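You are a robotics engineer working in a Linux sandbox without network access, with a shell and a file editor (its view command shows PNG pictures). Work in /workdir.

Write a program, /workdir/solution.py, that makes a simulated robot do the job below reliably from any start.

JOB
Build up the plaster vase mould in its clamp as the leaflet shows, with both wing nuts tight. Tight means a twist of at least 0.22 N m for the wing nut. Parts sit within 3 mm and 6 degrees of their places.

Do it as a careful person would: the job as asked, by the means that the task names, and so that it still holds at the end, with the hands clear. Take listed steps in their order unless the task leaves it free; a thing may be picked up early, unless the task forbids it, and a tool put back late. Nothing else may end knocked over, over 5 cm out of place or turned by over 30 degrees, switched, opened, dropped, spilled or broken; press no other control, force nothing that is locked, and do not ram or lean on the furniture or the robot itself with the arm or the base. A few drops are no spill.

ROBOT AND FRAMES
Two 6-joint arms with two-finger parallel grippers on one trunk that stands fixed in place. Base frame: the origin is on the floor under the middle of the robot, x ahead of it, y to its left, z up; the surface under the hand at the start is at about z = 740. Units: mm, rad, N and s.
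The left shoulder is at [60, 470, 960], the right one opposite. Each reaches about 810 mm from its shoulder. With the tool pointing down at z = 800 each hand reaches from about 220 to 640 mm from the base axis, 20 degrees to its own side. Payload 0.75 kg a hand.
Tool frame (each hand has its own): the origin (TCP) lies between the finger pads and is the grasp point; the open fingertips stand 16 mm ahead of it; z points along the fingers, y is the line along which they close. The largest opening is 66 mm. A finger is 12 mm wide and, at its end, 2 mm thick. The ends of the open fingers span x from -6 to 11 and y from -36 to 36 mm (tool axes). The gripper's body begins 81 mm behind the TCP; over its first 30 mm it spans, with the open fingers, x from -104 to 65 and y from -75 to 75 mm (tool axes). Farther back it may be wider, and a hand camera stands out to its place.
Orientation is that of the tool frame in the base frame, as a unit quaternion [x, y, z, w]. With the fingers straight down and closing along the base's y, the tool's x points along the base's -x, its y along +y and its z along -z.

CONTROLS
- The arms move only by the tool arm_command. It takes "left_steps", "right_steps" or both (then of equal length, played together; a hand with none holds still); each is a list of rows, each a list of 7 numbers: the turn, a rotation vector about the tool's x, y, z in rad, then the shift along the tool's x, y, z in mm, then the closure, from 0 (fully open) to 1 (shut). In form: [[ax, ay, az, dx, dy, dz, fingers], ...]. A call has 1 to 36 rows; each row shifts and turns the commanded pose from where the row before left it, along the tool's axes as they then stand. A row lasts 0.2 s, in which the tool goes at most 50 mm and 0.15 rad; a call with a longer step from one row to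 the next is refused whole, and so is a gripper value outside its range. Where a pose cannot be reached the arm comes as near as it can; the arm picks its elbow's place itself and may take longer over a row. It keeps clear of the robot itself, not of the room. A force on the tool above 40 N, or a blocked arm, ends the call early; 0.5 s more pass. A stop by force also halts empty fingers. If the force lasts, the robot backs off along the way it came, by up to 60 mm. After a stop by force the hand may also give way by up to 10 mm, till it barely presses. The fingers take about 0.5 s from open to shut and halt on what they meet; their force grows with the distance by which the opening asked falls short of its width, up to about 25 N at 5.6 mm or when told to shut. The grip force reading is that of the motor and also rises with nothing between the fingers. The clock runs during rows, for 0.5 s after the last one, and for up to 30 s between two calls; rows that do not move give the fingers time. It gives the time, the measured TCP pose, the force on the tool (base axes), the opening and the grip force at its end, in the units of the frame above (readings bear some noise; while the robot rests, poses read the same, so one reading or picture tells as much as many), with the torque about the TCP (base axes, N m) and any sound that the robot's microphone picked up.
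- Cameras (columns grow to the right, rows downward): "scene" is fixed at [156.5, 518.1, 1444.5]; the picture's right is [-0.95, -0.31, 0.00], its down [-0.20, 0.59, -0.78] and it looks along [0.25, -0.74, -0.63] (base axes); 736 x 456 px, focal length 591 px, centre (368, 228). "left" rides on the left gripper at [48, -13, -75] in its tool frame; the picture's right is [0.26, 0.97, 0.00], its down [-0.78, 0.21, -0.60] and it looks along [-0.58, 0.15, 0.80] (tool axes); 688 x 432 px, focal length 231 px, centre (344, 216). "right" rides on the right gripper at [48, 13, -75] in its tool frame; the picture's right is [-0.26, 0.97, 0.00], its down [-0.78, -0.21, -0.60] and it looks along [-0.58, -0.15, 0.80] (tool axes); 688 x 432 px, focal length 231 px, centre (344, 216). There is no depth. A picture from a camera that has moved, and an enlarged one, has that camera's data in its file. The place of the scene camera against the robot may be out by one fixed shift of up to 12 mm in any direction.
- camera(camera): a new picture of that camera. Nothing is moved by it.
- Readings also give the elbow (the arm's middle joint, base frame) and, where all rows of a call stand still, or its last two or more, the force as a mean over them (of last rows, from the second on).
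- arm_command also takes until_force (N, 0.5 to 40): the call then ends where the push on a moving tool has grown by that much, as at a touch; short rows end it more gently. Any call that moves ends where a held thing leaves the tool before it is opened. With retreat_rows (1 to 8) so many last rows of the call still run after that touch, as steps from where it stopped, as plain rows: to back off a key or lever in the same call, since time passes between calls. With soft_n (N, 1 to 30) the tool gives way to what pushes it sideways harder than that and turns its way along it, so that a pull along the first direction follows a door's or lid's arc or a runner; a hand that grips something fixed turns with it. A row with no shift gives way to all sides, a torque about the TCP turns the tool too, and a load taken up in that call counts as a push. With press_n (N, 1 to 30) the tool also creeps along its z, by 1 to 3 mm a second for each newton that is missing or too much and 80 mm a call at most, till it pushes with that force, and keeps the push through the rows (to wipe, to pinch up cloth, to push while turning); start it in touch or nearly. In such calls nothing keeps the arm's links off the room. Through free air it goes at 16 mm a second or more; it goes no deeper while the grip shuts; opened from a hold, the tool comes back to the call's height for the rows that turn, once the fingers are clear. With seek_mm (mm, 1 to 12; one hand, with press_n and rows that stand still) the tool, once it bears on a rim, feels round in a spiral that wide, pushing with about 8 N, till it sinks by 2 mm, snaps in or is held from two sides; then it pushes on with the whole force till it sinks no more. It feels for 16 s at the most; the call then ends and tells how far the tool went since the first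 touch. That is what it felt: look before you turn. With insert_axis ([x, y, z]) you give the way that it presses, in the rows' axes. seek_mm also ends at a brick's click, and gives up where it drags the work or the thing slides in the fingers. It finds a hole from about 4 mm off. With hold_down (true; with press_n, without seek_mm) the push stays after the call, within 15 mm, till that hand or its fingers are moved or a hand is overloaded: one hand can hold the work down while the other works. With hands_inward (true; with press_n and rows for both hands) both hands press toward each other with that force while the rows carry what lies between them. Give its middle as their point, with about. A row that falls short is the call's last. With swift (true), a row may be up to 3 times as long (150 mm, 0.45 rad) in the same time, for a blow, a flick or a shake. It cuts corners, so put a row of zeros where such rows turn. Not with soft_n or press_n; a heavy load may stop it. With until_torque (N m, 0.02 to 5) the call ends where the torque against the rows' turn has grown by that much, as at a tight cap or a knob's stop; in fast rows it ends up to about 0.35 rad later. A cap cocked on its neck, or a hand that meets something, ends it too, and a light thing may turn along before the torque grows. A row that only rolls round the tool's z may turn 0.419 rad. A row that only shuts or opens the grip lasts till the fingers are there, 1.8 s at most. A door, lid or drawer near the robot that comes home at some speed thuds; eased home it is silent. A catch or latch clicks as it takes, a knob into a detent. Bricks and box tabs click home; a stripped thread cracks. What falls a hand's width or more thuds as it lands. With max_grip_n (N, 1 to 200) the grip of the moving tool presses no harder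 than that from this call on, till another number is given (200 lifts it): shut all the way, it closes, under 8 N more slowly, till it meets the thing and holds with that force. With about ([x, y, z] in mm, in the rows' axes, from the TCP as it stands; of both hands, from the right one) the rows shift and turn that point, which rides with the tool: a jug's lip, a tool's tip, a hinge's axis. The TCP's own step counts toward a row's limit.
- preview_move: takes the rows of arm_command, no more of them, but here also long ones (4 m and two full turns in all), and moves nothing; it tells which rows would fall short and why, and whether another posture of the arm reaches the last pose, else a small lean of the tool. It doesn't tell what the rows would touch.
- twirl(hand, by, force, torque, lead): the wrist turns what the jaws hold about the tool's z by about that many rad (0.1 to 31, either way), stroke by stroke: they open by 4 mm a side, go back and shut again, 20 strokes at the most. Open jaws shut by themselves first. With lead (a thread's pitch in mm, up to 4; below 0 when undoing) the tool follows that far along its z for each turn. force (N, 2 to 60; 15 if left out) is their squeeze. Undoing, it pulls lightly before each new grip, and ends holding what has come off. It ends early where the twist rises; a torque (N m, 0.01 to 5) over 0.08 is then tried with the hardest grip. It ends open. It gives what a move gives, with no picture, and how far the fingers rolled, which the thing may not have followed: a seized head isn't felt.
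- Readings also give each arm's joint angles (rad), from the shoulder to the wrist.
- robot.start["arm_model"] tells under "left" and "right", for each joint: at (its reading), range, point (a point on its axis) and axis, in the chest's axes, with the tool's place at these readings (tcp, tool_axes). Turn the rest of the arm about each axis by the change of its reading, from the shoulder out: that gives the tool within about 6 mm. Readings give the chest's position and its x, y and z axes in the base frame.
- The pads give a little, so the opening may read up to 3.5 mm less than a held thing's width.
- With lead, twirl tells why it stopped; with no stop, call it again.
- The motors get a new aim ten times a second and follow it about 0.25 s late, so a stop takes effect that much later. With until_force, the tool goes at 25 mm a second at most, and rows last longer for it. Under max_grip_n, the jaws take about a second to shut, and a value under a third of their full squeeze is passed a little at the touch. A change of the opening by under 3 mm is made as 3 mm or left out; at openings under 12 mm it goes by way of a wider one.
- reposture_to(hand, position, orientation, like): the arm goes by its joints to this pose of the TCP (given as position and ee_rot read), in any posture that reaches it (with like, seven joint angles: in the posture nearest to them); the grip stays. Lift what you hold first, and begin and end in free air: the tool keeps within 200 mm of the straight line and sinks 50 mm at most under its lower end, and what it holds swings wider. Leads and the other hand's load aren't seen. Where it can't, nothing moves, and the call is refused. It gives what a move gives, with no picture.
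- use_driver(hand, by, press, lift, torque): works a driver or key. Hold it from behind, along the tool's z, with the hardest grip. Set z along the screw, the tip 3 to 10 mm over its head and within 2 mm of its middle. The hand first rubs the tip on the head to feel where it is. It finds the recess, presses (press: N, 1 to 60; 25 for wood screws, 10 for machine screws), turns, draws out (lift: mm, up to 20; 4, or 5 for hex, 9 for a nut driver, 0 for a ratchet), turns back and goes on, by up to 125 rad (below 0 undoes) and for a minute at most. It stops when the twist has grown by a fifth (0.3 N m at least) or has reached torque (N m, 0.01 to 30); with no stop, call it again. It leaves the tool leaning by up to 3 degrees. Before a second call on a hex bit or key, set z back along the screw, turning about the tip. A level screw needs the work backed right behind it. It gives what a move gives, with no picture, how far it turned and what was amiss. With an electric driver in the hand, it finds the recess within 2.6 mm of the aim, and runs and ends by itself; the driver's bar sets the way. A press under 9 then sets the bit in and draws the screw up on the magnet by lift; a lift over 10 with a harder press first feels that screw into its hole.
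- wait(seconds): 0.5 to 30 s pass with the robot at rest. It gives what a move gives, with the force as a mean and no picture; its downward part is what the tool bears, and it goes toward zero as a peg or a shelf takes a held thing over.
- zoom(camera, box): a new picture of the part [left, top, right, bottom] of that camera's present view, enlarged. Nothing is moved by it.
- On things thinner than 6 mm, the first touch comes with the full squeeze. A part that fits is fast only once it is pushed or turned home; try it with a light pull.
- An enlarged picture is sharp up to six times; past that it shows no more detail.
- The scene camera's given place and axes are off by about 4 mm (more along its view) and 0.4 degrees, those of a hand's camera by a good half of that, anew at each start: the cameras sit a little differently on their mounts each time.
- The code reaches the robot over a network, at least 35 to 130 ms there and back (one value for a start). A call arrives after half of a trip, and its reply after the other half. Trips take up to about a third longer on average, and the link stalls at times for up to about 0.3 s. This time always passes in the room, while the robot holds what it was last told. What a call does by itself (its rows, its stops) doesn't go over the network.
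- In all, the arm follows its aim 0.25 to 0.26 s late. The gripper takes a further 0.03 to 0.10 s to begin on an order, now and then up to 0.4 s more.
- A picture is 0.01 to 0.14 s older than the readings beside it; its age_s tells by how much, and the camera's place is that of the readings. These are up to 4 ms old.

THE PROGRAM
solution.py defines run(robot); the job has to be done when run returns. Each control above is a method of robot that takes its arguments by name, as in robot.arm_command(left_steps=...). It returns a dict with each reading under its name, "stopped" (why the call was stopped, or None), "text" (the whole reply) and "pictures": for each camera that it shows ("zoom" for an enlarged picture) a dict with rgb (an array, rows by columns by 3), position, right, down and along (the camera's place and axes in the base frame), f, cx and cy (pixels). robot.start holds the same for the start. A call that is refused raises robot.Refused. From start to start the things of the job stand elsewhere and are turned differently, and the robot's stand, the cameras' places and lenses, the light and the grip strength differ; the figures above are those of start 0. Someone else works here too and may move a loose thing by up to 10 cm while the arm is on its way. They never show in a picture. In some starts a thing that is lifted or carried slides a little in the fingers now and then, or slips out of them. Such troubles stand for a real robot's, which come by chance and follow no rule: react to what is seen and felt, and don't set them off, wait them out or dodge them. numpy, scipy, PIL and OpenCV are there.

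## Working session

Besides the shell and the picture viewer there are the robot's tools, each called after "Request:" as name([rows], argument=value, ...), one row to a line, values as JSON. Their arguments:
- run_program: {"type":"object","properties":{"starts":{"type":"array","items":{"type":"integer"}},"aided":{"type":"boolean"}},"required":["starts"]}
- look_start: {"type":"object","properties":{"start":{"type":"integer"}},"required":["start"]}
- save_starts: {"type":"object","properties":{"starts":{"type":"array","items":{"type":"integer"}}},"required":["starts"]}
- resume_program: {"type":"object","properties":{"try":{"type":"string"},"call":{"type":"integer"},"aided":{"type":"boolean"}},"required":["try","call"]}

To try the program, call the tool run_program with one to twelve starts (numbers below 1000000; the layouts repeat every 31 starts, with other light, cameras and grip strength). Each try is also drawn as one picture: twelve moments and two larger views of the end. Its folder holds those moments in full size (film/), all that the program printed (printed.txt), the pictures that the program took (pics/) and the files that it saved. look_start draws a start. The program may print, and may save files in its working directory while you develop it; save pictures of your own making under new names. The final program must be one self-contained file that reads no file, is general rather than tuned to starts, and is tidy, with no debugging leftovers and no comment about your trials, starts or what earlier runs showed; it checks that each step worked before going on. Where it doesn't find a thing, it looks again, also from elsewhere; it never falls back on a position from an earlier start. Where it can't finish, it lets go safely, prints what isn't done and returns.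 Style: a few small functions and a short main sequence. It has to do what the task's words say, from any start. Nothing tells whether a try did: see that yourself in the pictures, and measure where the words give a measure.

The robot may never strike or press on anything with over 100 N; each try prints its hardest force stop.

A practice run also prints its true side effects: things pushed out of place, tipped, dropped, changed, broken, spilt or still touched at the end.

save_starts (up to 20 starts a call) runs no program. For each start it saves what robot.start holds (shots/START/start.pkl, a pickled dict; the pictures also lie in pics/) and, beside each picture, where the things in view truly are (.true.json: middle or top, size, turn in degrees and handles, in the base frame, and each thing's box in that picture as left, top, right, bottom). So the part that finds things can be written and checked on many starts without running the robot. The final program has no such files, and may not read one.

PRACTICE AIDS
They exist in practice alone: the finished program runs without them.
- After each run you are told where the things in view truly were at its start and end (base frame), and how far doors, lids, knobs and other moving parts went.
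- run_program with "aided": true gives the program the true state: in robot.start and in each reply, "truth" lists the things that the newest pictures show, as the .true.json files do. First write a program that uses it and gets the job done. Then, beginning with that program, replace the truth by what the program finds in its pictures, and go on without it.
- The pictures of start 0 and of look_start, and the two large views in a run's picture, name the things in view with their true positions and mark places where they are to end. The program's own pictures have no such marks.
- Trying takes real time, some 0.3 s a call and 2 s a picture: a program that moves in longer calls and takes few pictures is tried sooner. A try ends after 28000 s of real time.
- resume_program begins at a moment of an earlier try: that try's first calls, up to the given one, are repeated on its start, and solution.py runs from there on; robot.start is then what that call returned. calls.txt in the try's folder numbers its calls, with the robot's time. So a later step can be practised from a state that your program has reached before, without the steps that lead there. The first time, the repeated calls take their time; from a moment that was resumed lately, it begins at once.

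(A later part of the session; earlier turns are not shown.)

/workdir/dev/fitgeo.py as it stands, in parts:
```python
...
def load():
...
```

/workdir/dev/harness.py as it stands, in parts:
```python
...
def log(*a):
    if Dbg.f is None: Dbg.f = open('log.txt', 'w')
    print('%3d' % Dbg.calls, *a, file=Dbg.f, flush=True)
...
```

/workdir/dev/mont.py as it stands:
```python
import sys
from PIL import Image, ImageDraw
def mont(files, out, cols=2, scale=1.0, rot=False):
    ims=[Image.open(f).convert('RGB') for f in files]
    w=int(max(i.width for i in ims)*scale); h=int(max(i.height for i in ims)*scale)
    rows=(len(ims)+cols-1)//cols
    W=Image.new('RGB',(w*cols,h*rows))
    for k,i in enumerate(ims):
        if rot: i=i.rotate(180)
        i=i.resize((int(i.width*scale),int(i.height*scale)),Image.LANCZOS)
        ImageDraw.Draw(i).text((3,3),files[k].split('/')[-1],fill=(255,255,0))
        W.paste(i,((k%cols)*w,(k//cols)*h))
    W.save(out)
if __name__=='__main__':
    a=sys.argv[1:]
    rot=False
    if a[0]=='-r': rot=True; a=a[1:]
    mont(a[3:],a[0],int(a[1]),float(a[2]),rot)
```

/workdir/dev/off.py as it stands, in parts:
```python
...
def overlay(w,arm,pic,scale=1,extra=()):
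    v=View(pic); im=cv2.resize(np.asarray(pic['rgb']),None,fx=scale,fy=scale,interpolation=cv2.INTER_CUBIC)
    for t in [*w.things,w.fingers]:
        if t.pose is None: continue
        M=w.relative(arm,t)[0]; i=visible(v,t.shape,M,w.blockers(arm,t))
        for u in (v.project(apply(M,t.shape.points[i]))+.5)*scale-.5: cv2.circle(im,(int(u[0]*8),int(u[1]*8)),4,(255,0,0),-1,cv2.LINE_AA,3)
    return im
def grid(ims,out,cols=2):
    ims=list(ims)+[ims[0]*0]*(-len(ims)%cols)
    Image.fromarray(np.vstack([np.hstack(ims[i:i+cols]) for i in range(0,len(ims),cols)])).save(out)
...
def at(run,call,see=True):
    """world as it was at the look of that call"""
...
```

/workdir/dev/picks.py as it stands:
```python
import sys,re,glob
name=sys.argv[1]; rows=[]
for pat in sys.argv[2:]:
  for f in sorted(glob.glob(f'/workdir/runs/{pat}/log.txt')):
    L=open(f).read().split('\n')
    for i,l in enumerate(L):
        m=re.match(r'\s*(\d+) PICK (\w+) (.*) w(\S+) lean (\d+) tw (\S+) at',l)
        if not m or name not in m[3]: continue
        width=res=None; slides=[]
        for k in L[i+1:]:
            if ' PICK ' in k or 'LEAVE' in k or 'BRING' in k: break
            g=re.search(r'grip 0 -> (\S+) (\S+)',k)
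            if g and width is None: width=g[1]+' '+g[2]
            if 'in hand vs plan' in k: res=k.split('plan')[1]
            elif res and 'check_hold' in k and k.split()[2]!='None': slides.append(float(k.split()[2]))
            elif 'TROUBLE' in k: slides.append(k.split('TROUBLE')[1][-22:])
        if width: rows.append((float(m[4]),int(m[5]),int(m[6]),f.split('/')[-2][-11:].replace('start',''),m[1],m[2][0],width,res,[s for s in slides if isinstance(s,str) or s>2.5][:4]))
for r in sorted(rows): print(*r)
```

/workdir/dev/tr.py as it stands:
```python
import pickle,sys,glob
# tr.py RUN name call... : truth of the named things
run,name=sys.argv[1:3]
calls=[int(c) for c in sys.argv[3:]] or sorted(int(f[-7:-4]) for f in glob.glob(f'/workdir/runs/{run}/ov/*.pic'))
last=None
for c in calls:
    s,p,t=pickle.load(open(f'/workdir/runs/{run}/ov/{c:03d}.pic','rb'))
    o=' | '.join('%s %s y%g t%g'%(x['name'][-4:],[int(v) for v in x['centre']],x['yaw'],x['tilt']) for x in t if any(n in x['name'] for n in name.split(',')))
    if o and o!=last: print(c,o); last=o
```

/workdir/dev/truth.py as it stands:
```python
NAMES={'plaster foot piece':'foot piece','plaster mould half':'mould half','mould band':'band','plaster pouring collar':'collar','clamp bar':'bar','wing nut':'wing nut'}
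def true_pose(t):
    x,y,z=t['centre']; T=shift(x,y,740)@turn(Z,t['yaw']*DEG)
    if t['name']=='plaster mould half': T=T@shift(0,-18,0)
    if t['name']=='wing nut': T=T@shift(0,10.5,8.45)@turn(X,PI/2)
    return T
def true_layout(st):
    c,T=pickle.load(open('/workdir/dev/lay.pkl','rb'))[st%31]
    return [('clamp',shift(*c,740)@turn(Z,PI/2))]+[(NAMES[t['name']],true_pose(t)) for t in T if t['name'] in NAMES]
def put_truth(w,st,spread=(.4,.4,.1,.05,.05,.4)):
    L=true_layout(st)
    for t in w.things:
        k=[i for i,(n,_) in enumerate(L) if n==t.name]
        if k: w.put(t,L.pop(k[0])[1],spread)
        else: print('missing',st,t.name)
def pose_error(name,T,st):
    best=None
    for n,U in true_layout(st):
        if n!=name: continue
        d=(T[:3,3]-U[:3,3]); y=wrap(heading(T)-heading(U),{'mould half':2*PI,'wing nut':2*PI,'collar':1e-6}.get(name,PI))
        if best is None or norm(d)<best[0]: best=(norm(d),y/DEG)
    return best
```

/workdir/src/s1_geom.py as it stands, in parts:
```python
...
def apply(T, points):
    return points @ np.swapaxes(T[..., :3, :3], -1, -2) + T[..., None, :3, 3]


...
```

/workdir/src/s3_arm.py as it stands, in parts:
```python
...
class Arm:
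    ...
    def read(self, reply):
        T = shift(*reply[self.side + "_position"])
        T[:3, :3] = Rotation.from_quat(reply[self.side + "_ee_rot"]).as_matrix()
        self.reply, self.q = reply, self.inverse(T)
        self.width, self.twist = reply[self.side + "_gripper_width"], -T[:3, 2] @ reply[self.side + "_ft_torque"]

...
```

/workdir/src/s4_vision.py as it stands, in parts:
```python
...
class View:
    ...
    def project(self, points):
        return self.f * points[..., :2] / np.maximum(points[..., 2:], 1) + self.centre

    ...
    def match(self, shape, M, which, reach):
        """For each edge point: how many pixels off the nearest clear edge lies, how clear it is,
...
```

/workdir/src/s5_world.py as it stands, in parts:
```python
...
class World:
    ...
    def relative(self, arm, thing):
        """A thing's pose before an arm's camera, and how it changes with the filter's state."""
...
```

```bash
cd /workdir; cat > dev/sits.py <<'EOF'
import sys,re,glob,pickle,os,numpy as np
LAY=pickle.load(open('/workdir/dev/lay.pkl','rb'))
Z={'foot':772.5,'half':816,'band':828.5,'collar':863,'bar':885.5}
for pat in sys.argv[2:]:
  for f in sorted(glob.glob(f'/workdir/runs/{pat}/log.txt')):
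    st=int(f.split('start')[1].split('/')[0]); c=LAY[st%31][0]; prev=''
    for l in open(f):
        m=re.match(r'\s*(\d+)\s+sits (.*) (True|False) (.*)',l)
        if m and 'inspect' in prev and (sys.argv[1]=='all' or m[3]=='False'):
            key=[k for k in Z if k in m[2]][0]; s,p,T=pickle.load(open(f.replace('log.txt','ov/%03d.pic'%int(m[1])),'rb')); o=''
            for t in T or []:
                if key in t['name'] and 'square' not in t['name'] and np.hypot(*(np.array(t['centre'][:2])-c))<40:
                    d=np.array(t['centre'])-[*c,Z[key]]
                    if key=='half': d[0]-=18*np.sign(d[0])
                    o+=' | %g %g %g t%g'%(*d,t['tilt'])
            print(st,m[1],s[0],key,m[3][0],m[4],o)
        prev=l
EOF
python3 dev/sits.py bad '024_*'; python3 dev/sits.py all '024_*' | wc -l
```

```text
0 140 r half F [-0.2  2.4  0.2  0.8  0.1  0.2]  | 1 0 0 t0
1 302 r half F [ 1.  -1.1  8.8 -2.1 -3.2  0.8]  | 2 1 0 t0 | 1 1 0 t0
1 304 r half F [ 2.1  0.8  0.2  0.8 -0.4  0.1]  | 2 1 0 t0 | 1 1 0 t0
1 337 r half F [ 0.8  3.  -0.9  2.6  0.1 -0.2]  | 3 1 0 t0 | 1 1 0 t0
1 399 r collar F [ 1.9  3.4 -2.5  1.5 -1.2 -0.4]  | 2 1 0 t0
1 401 r collar F [ 0.1  3.5 -2.3  1.8  0.2 -0.7]  | 2 1 0 t0
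1 428 r collar F [-0.4  3.5 -2.5  2.3  0.  -0.1]  | 1 2 0 t0
1 430 r collar F [-2.2  3.8 -3.4  2.2  1.2 -0.4]  | 1 2 0 t0
16 189 l half F [ 1.1  2.8  0.5  1.4 -0.5  0.1]  | 0 1 0 t0 | 2 1 0 t0
17 248 r half F [1.2 4.2 0.6 4.2 0.  0.4]  | 10 0 0 t0 | 0 1 0 t0
17 366 r band F [-2.1  7.8  8.3 -6.9 -2.3 -1. ]  | -7 0 17.5 t27
17 368 r band F [  2.    7.4  15.3 -26.4   2.4  -1.8]  | -7 0 17.5 t27
17 491 r band F [-0.7  4.3 -0.1 -6.9 -6.2  0.8]  | -10 1 16.5 t28
17 493 r band F [  1.9   9.3  13.5 -26.6   2.5  -0.4]  | -10 1 16.5 t28
17 599 r collar F [-2.1 -2.4 -2.1 -1.1  1.1  0.6]  | 1 1 0 t0
17 601 r collar F [-1.2 -4.3 -3.  -2.  -0.1  1.4]  | 1 1 0 t0
2 78 r foot F [-3.3  2.7  7.2  3.2 -0.4 -0.1]  | 0 0 -0.5 t0
2 80 r foot F [-3.1 -0.3  3.4 -1.3 -1.9 -0.3]  | 0 0 -0.5 t0
2 108 r foot F [-3.3  1.6  4.5  1.3 -0.5  0.3]  | 0 -1 -0.5 t0
2 313 r band F [-0.7  0.5  2.5  1.2 -6.2 -1.2]  | -1 -1 4.5 t5
2 315 r band F [-0.2 -0.2  2.6  1.2 -5.6 -1.5]  | -1 -1 4.5 t5
2 375 r band F [ 1.   0.   7.7  6.1 -1.3 -0.8]  | 0 -1 0.5 t0
3 55 r foot F [ 0.8 -2.   2.6 -0.2  0.2  0.2]  | -1 0 -0.5 t0
3 57 r foot F [ 0.9 -1.3  2.  -0.1  0.2  0. ]  | -1 0 -0.5 t0
3 231 r half F [-3.4  3.3  3.7  2.1  2.4 -0.3]  | 6 1 0 t0 | 1 1 0 t0
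3 233 r half F [-1.5  4.4  2.8  1.3  1.   0.2]  | 6 1 0 t0 | 1 1 0 t0
3 270 r half F [ 0.5  2.9  0.7  2.5 -0.1 -0.3]  | 6 1 0 t0 | 1 1 0 t0
3 364 r band F [ 3.   3.6 -0.6 -8.6 -3.5  1.8]  | -9 1 17.5 t26
3 366 r band F [  1.6   4.1  14.4 -25.7   0.1   1.4]  | -9 1 17.5 t26
5 105 r foot F [-1.1  1.4  2.5  0.1 -0.3 -0.1]  | -1 -1 -0.5 t0
5 107 r foot F [-1.6  0.7  1.2 -0.3  0.5 -0.4]  | -1 -1 -0.5 t0
8 163 r half F [ 0.3 -1.3  9.9 -2.2 -3.2  0.2]  | 1 0 0 t0 | 1 1 0 t0
8 197 r band F [ 0.2  0.3  8.1  5.8 -1.  -0.7]  | 1 1 0.5 t0
9 112 r foot F [ 1.4 -1.6  2.5 -0.1  0.3  0.2]  | -1 -1 -0.5 t0
9 114 r foot F [ 1.2 -1.1  1.2 -0.2 -0.2 -0. ]  | -1 -1 -0.5 t0
9 249 l half F [-0.8 -2.   1.1 -0.6  0.2  0.4]  | 1 -1 0 t0 | 2 -2 0 t0
92
```

```bash
cd /workdir; awk '$1>=320 && $1<=366' runs/024_start3/log.txt | cut -c1-150 | grep -v "travel\|CARRY" | head -60; python3 dev/tr.py 024_start3 band,half | awk '$1>=300 && $1<=366' | cut -c1-130
```

```text
320 look r ba56 mo71 fo93 cl90 dtool [-0.3 -0.6 -0.3 -0.2  0.1  0.1] dheld[-0.3 -0.1 -0.2  0.   0.9 -0.1]
321 look r anew ba63 mo73 fo90 cl90 dtool [ 0. -0.  0. -0. -0. -0.] dheld[-0.6 -0.4 -0.5 -0.2  1.3  0.1]
321   check_hold 2.7 [ -1.2  -3.1 214.8  -0.3   2.3  -1.1]
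323 look r ba63 mo58 mo96 fo95 cl95 dtool [ 1.   0.2  0.6 -0.1  0.1 -0.1] dheld[-0.1  0.1  0.1 -0.1 -0.2 -0. ]
323   check_hold 0.4 [ -0.1  -0.3 137.9  -0.6   2.   -0.1]
324   move  miss [-1.1  1.4  2.9  0.4 -0.  -0.1] F [ 7.7  9.5 -1.1]
325 look r ba74 mo64 mo93 fo94 cl93 dtool [-0.1  0.   0.3 -0.   0.1 -0. ] dheld[ 0.   0.   0.1 -0.1  0.   0.1]
325   check_hold 0.2 [  0.   -2.  123.7  -0.4   0.1   0.2]
326   move  miss [-1.   0.3 -1.3 -0.   0.3  0.2] F [4.7 4.4 1. ]
329   trim True [ 0.1  0.1  1.   0.1 -0.2  0.3]
330 look r ba68 mo54 mo100 fo92 cl95 dtool [ 0.1 -0.1 -0.2 -0.  -0.  -0. ] dheld[-0.   0.  -0.   0.1  0.   0. ]
330   check_hold 0.1 [  1.4  -0.8 119.9   0.   -0.3  -0.3]
333   sink 12.4 [  0.4   2.4 108.5   1.1   0.5   0.4] F [-0.3  1.2  5.9]
334 look r ba80 mo50 mo75 fo92 cl97 dtool [-0.1  0.2 -0.1  0.1  0.1  0. ] dheld[-0.4 -0.1  2.5 -2.5  0.3 -0.4]
334   check_hold 5.3 [ -0.2   2.  111.2  -1.6   0.9   0.1]
335   move touch miss [ -1.4  -1.1 -11.9  -0.8   1.   -0.5] F [-4.4 -4.3  7.9]
336   trim True [-0.1 -0.1 -2.  -0.3  0.3 -0.2]
339   sink 6.5 [-0.2  1.1 82.  -0.  -0.1  0.6] F [-5.7 -5.6  4.9]
340 look r ba!41 mo72 mo93 fo92 cl90 dtool [-0.3 -0.1 -0.   0.1  0.   0. ] dheld[-0. -0. -0. -0.  0. -0.]
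341 look r anew ba87 mo76 mo96 fo89 cl90 dtool [-0.1 -0.   0.   0.  -0.   0. ] dheld[  0.5  -5.6  20.5 -17.4  -2.9  -1.3]
341   check_hold 39.2 [  0.4  -4.9 102.5 -17.4  -3.   -0.9]
342   move touch miss [ 2.1  0.6 -0.5 -0.1 -0.3  0.2] F [ 0.2  1.2 -5.4]
343   move  miss [ 2.1 -0.9 -4.5 -0.7 -0.1 -0.5] F [-10.7  -9.1  -2.1]
344 look r ba75 mo100 wi85 cl67 ba96 dtool [ 0.2  0.3 -0.1 -0.1 -0.2  0.1] dheld[ 0.  -0.1 -0.4  0.5  0.3 -0. ]
344   check_hold 1.0 [  0.6   3.2 130.7   0.5  -0.8   0.4]
345   move  miss [-0.1 -0.1 -0.1 -0.1  0.1 -0. ] F [-0.6 -0.7  1.1]
345   trim True [-0.1 -0.1 -0.1 -0.1  0.1 -0. ]
346 look r ba76 mo!35 mo83 wi89 cl71 ba95 dtool [-0.1  0.1  0.1  0.1  0.   0. ] dheld[-0.1 -0.  -0.1  0.   0.1 -0. ]
346   check_hold 0.2 [  0.    0.7 120.6  -0.5  -0.3   0. ]
349   sink 13.1 [  0.3   1.3 108.4   0.2   0.5   0. ] F [1.8 1.  7.6]
350 look r ba87 mo82 wi86 cl76 ba97 dtool [ 0.2  0.1 -0.2  0.   0.  -0. ] dheld[-0.1  0.2  0.8 -1.3  0.2 -0.1]
350   check_hold 2.3 [  0.2   1.7 109.5  -1.1   0.8  -0. ]
351   move touch miss [ -2.6  -2.  -11.   -0.2   0.7   0.4] F [-0.8  0.6  9.1]
356   trim False [ 1.8  1.2  2.6  0.8 -0.6 -0.1]
359   sink 1.9 [-1.   3.8 79.8  0.9  0.9  0.4] F [-0.5  1.4  6.2]
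360 look r mo62 wi79 cl97 ba95 dtool [-0.1 -0.5 -0.1 -0.1  0.  -0.1] dheld[ 0. -0.  0. -0.  0. -0.]
360   check_hold 0.0 [-0.4  3.6 79.9  0.9  0.8  0.4]
360   insert [-0.4  3.6 79.9  0.9  0.8  0.4]
360 LEAVE_IN_PLACE  t1310
361   grip 24.8 -> 24.9 0.1N
362   move  miss [-1.1 -1.2  2.1  0.4 -0.1  0.2] F [ 0.3  0.  -3. ]
364 look r anew ba79 mo80 mo79 fo98 cl84 wi87 wi52 co99 dtool [ 0.1  0.8  0.5 -0.1 -0.1  0. ] 
364   inspect band [ 3.7  4.2 79.9 -8.6 -3.5  1.8]
364   sits band False [ 3.   3.6 -0.6 -8.6 -3.5  1.8]
366 look r anew ba81 mo79 mo89 fo92 cl87 ba97 wi73 dtool [-0.1 -0.2 -0.2  0.1  0.2  0. ] 
366   inspect band [  2.3   4.7  94.9 -25.7   0.1   1.4]
366   sits band False [  1.6   4.1  14.4 -25.7   0.1   1.4]
366 TROUBLE the band does not sit right
366   plan right goal final w11.5 lean 9 t1330
366 PICK right band w11.5 lean 15 tw 0 at [  2.3   4.7  94.9 -25.7   0.1   1.4] t1330
302 half [508, -79, 817] y-90 t1 | half [471, -79, 816] y89 t0 | band [340, -315, 748] y19 t0
306 half [508, -79, 816] y-90 t0 | half [471, -79, 816] y89 t0 | band [340, -315, 748] y19 t0
316 half [508, -79, 816] y-90 t0 | half [471, -79, 816] y89 t0 | band [338, -318, 778] y19 t0
317 half [508, -79, 816] y-90 t0 | half [471, -79, 816] y89 t0 | band [338, -317, 778] y19 t0
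320 half [508, -79, 816] y-90 t0 | half [471, -79, 816] y89 t0 | band [486, -79, 970] y89 t3
323 half [508, -79, 816] y-90 t0 | half [471, -79, 816] y89 t0 | band [484, -78, 893] y90 t3
325 half [508, -79, 816] y-90 t0 | half [471, -79, 816] y89 t0 | band [486, -78, 879] y90 t4
330 half [508, -79, 816] y-90 t0 | half [471, -79, 816] y89 t0 | band [485, -77, 875] y89 t5
334 half [508, -79, 816] y-90 t0 | half [471, -79, 816] y89 t0 | band [482, -78, 866] y90 t3
340 half [508, -79, 816] y-90 t0 | half [471, -79, 816] y89 t0 | band [483, -79, 854] y90 t17
344 half [508, -79, 816] y-90 t0 | half [471, -79, 816] y89 t0 | band [479, -79, 885] y91 t1
346 half [508, -79, 816] y-90 t0 | half [471, -79, 816] y89 t0 | band [481, -79, 875] y91 t1
350 half [508, -79, 816] y-90 t0 | half [472, -79, 816] y89 t0 | band [481, -79, 863] y91 t1
360 half [509, -79, 816] y-90 t0 | half [470, -79, 816] y91 t0 | band [480, -79, 850] y91 t20
364 half [509, -79, 816] y-90 t0 | half [470, -79, 816] y91 t0 | band [481, -79, 846] y91 t26
```

```bash
cd /workdir; awk '$1>=306 && $1<=319' runs/024_start3/log.txt | cut -c1-150 | grep -v "travel\|CARRY"; python3 dev/mont.py /tmp/c.png 2 1.1 runs/024_start3/ov/{316,317,330,346}.jpg
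```

```text
306 look r anew mo83 mo92 fo62 cl88 wi83 wi62 co99 dtool [-1.6  0.  -0.8  0.1 -0.1 -0.1] 
306   inspect mould half [  1.   -1.4  36.7  -0.3   1.4 180. ]
306   sits mould half True [-0.2  0.8  0.7  0.9  0.2 -0. ]
306   leave_in_place fo[  1.2  -0.9  18.9  -0.2   0.3 179.8] mo[ 0.5  1.2 36.6  1.2 -0.1 -0.6] mo[  1.   -1.4  36.7  -0.3   1.4 180. ]
306   sits mould half True [-0.3  1.8  0.6  1.2 -0.1 -0.6]
306 SAVED 306
306 BRING band t1155
306   plan right goal final w11.5 lean 9 t1155
306 PICK right band w11.5 lean 10 tw 0 at [-237.4  151.3   -0.9    0.2    0.2  -71.3] t1155
308 look r ba85 dtool [ 1.3  0.7  1.3  0.1 -0.3  0.1] 
309   move  miss [ 1.5  1.3 -0.3 -0.2  0.   0.4] F [-1.9 -2.4  2.1]
310 look r ba73 dtool [-0.  -0.1 -0.5 -0.  -0.1 -0. ] 
311   move  miss [-1.9 -2.5 -1.5 -0.4  0.3 -0.2] F [1.5 2.1 3.9]
312   trim True [ 0.1  0.5 -0.   0.3 -0.3  0.2]
313   move  miss [ 0.6 -0.4  0.4  0.2 -0.4  0.1] F [-0.2  1.1  3.3]
314   grip 0 -> 12.8 32.9N
315   move  miss [ 2.6  2.5 -0.2  0.2 -0.3  0.3] F [-0.6 -0.7 -5.7]
316 look r ba55 dtool [-0. -0.  0.  0.  0. -0.] dheld[-1.3 -1.9 -1.1  0.1 -0.4  0.3]
317 look r anew ba67 dtool [-0. -0.  0.  0.  0. -0.] dheld[-1.  -4.1 -4.2 -2.7  2.  -0.1]
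317   check_hold 10.7 [-245.4  152.4   23.7   -1.3    3.3  -71.5]
317   pick in hand vs plan [-1.5 -6.5 -5.  -2.6  1.2  0.4]
317   plan right goal final w11.5 lean 7 t1179
317 INSERT  t1179
```

View /tmp/c.png

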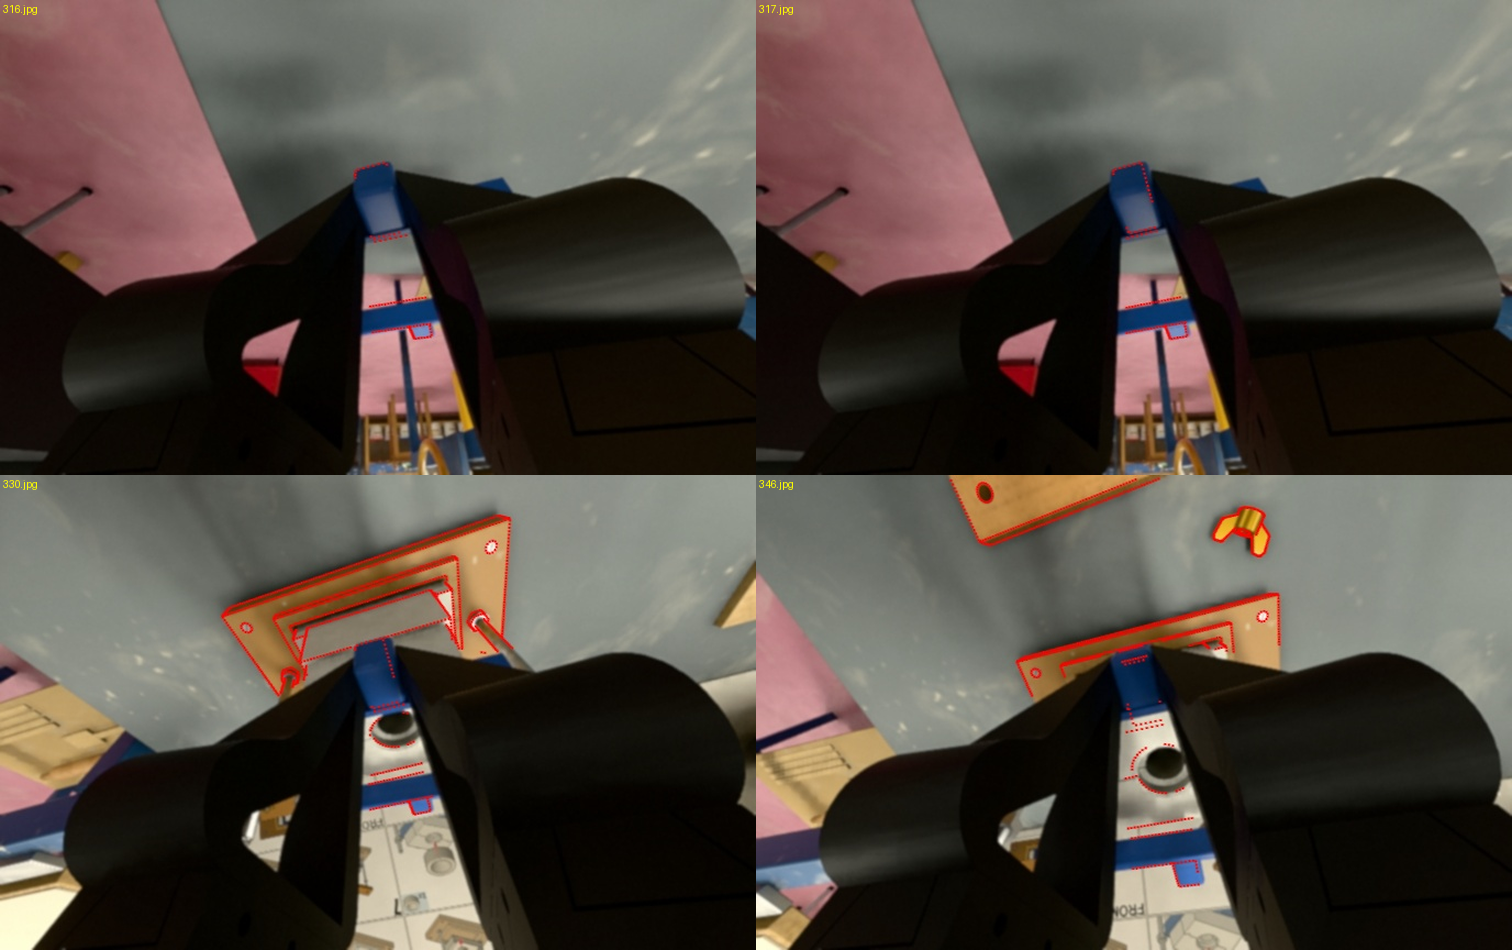

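```bash
cd /workdir; export OMP_NUM_THREADS=1 OPENBLAS_NUM_THREADS=1; cat > /tmp/f.py <<'EOF'
exec(open('/workdir/dev/off.py').read())
ims=[]
for run,call in (('024_start3',308),('024_start3',310),('024_start0',219),('024_start8',167)):
    fs=sorted(int(f[-7:-4]) for f in glob.glob(f'/workdir/runs/{run}/ov/*.pic')); call=min(c for c in fs if c>=call)
    w,arm,pic=at(run,call); t=w.band; M=w.relative(arm,t)[0]; u=arm.view.project(apply(M,t.shape.middle[None]))[0]; s=2.6
    ims.append(cv2.getRectSubPix(overlay(w,arm,pic,s),(700,500),tuple(map(float,u*s)))); print(t.support)
grid(ims,'/tmp/c.png',2)
EOF
python3 /tmp/f.py; python3 dev/picks.py band '024_*' '022_*' | cut -c1-140
```

```text
0.8576923076923076
0.7302325581395349
0.9508196721311475
0.9714285714285714
11.5 9 0 024_0 217 r 13.0 25.6N  [ 0.4  0.5  1.   0.3 -1.   0.4] []
11.5 9 0 024_1 339 r 12.8 33.2N  [ 0.2 -2.1  0.8  0.2  0.3 -0.5] []
11.5 9 0 024_16 191 l 12.9 22.9N  [ 0.   0.1  1.   0.2  0.2 -0.6] [3.4]
11.5 9 0 024_17 326 r 12.9 32.9N  [-0.3 -1.8 -0.8 -1.4 -0.8  1.1] [3.5]
11.5 9 0 024_2 246 r 12.9 32.9N  [ 0.6 -0.8  0.9  0.9  0.8 -0.5] [14.4, 12.9, 'as slid in the fingers', 9.8]
11.5 10 0 022_13 216 r 12.8 28.5N  [ 0.5  0.  -1.1 -0.8  1.7 -1. ] []
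11.5 10 0 022_4 208 r 12.8 32.8N  [ 0.4 -0.   0.9  1.4  0.6  1.1] []
11.5 10 0 024_17 250 r 12.9 33.3N  [-0.7  0.7  0.5 -0.4  1.3  0.7] [42.1, 7.8, 2.7, 6.6]
11.5 10 0 024_3 306 r 12.8 32.9N  [-1.5 -6.5 -5.  -2.6  1.2  0.4] [2.7, 5.3, 39.2]
11.5 10 0 024_5 249 r 12.9 33.3N  [ 0.1 -0.5  1.4  0.5  0.8 -0.2] [2.7]
11.5 10 0 024_8 165 r 12.9 32.7N  [-0.7  0.6  0.4 -0.6  1.3  0.6] [3.7]
11.5 10 0 024_9 251 r 13.0 26.2N  [ 0.7  3.2 -1.8  0.9 -0.3  0.3] []
11.5 11 0 022_9 149 l 13.0 25.3N  [  0.5   0.1  13.2 -17.5  -1.5   0.4] ['s now the measured one', 'the band was not found', 'the band was n
11.5 12 0 024_2 315 r 12.9 33.2N  [-2.5  0.  -3.7 -7.6  1.2  0.9] [8.1, 'as slid in the fingers', 7.3, 30.0]
11.5 15 0 022_9 115 r 13.0 26.6N  [-2.5 -2.8 -1.1 -0.9  1.  -1.2] ['and does not sit right']
11.5 15 0 024_3 366 r 12.8 32.9N  [ 0.9  1.7 -4.4  1.   0.2  0.4] [5.0]
11.5 36 0 024_17 368 r 12.9 33.0N  [-0.1  0.6 -3.2  1.8 -0.8  0.5] [3.8, 2.8, 3.2]
11.5 36 0 024_17 493 r 12.9 32.9N  [ 0.8  0.7  2.9 -0.4 -2.1  0.9] [7.1, 6.8]
```

View /tmp/c.png

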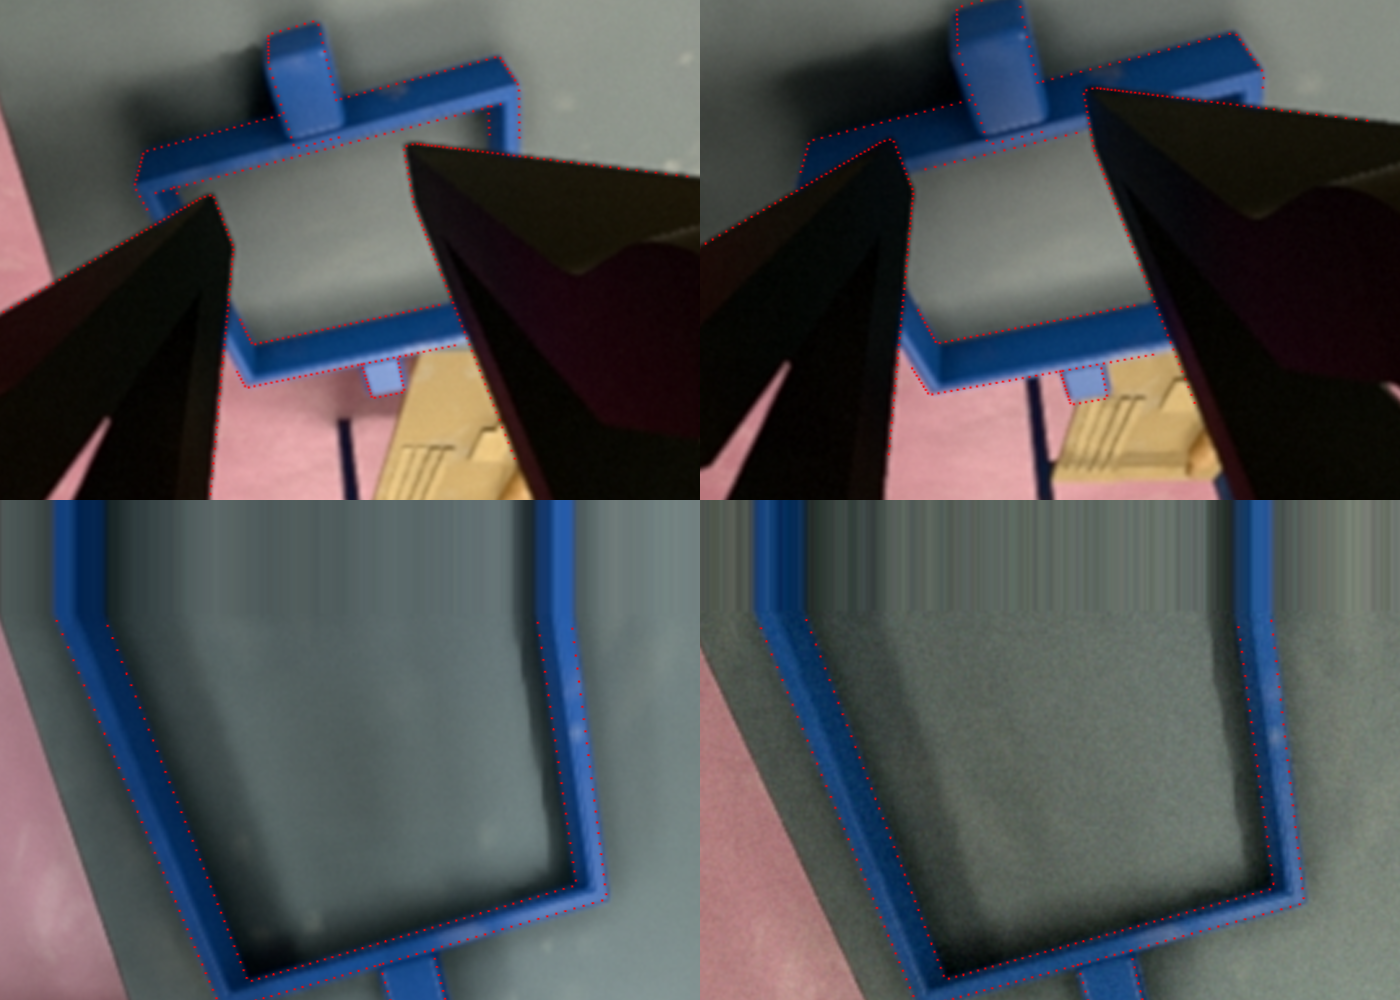

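```bash
cd /workdir; export OMP_NUM_THREADS=1 OPENBLAS_NUM_THREADS=1; cat > /tmp/f.py <<'EOF'
exec(open('/workdir/dev/off.py').read())
ims=[]
for run,call in (('024_start3',308),('024_start3',444),('024_start0',249),('024_start8',201),('024_start9',253),('024_start16',200)):
    fs=sorted(int(f[-7:-4]) for f in glob.glob(f'/workdir/runs/{run}/ov/*.pic')); call=min(c for c in fs if c>=call)
    w,arm,pic=at(run,call); t=w.band; M=w.relative(arm,t)[0]; P=apply(M,np.array([[0,48,8],[0,-48,8.]])); P=P[P[:,2].argmin()]; u=arm.view.project(P); s=P[2]/231*8
    ims.append(cv2.getRectSubPix(overlay(w,arm,pic,s),(480,420),tuple(map(float,u*s))))
grid(ims,'/tmp/c.png',3)
EOF
python3 /tmp/f.py; sed -n 1,60p dev/fitgeo.py | cut -c1-200 | head -50
```

```text
from geo0 import *
from PIL import Image
import os
np.set_printoptions(precision=2,suppress=True,linewidth=200)
def bp(v,u,z,C=np.eye(4)):
    T=C@v.T; d=T[:3,:3]@np.r_[(np.array(u)-v.c)/v.f,1]; return T[:3,3]+d*(z-T[2,3])/d[2]
def jac(view,Tc,Xw,n):
    """d residual / d world point"""
    Xc=app(inv(Tc),Xw); z=Xc[:,2]
    g=np.c_[n*view.f/z[:,None],-(n*Xc[:,:2]).sum(1)*view.f/z**2]
    return g@Tc[:3,:3].T, Xc
def load():
    S=[]
    for st,extra in ((0,1),(2,0),(8,1),(13,0),(4,2)):
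        if extra!=2:
            L=pickle.load(open(f'/workdir/runs/007_start{st}/log.pkl','rb')); pics=L['scene'][1:]; truth=L['truth']
        if extra:
            Z=pickle.load(open(f'/workdir/runs/005_start{st}/z.pkl','rb'))
            if extra==2: pics=[]; truth=[t for t,_ in Z]
            pics=pics+[p for _,p in Z]
        objs=[dict(name=t['name'],T=true_pose(t),T0=true_pose(t),sig=0.3) for t in truth if t['name'] in MAKE]
        S.append(dict(st=st,views=[View(p) for p in pics],objs=objs,C=np.eye(4)))
    return S
def coarse(s,sh):
    best=[]
    G=[]
    for v in s['views']:
        g=cv2.GaussianBlur(v.img,(0,0),2); gx=cv2.Sobel(g,cv2.CV_32F,1,0); gy=cv2.Sobel(g,cv2.CV_32F,0,1)
        U=[];N=[]
        for o in s['objs']:
            M=inv(v.T)@o['T']; i,n,_,_=edges(v,sh[o['name']],M,3); U.append(v.px(app(M,sh[o['name']].X[i]))); N.append(n)
        G.append((gx,gy,np.vstack(U),np.vstack(N),v))
    for a in np.arange(-.025,.025,.001):
        for b in np.arange(-.025,.025,.001):
            t=0
            for gx,gy,U,N,v in G:
                u=(U[::3]+v.f*np.array([a,b])).astype(int); u=np.clip(u,0,[735,455]); n=N[::3]
                t+=np.minimum(np.linalg.norm(gx[u[:,1],u[:,0]]*n[:,:1]+gy[u[:,1],u[:,0]]*n[:,1:],axis=1),60).sum()
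            best.append((t,a,b))
    _,a,b=max(best); T=s['views'][0].T
    s['C']=T@tw([0,0,0,b,-a,0])@inv(T)
def step(S,P,free,reach):
    sh={k:f(P).done(1.5) for k,f in MAKE.items()}
    dX={}
    for k,f in MAKE.items():
        dX[k]={}
        for j,name in enumerate(free):
            d=(f({**P,name:P[name]+.01}).done(counts=sh[k].counts,hull=False).X-sh[k].X)/.01
            if abs(d).max()>0: dX[k][j]=d
    n=len(free)
```

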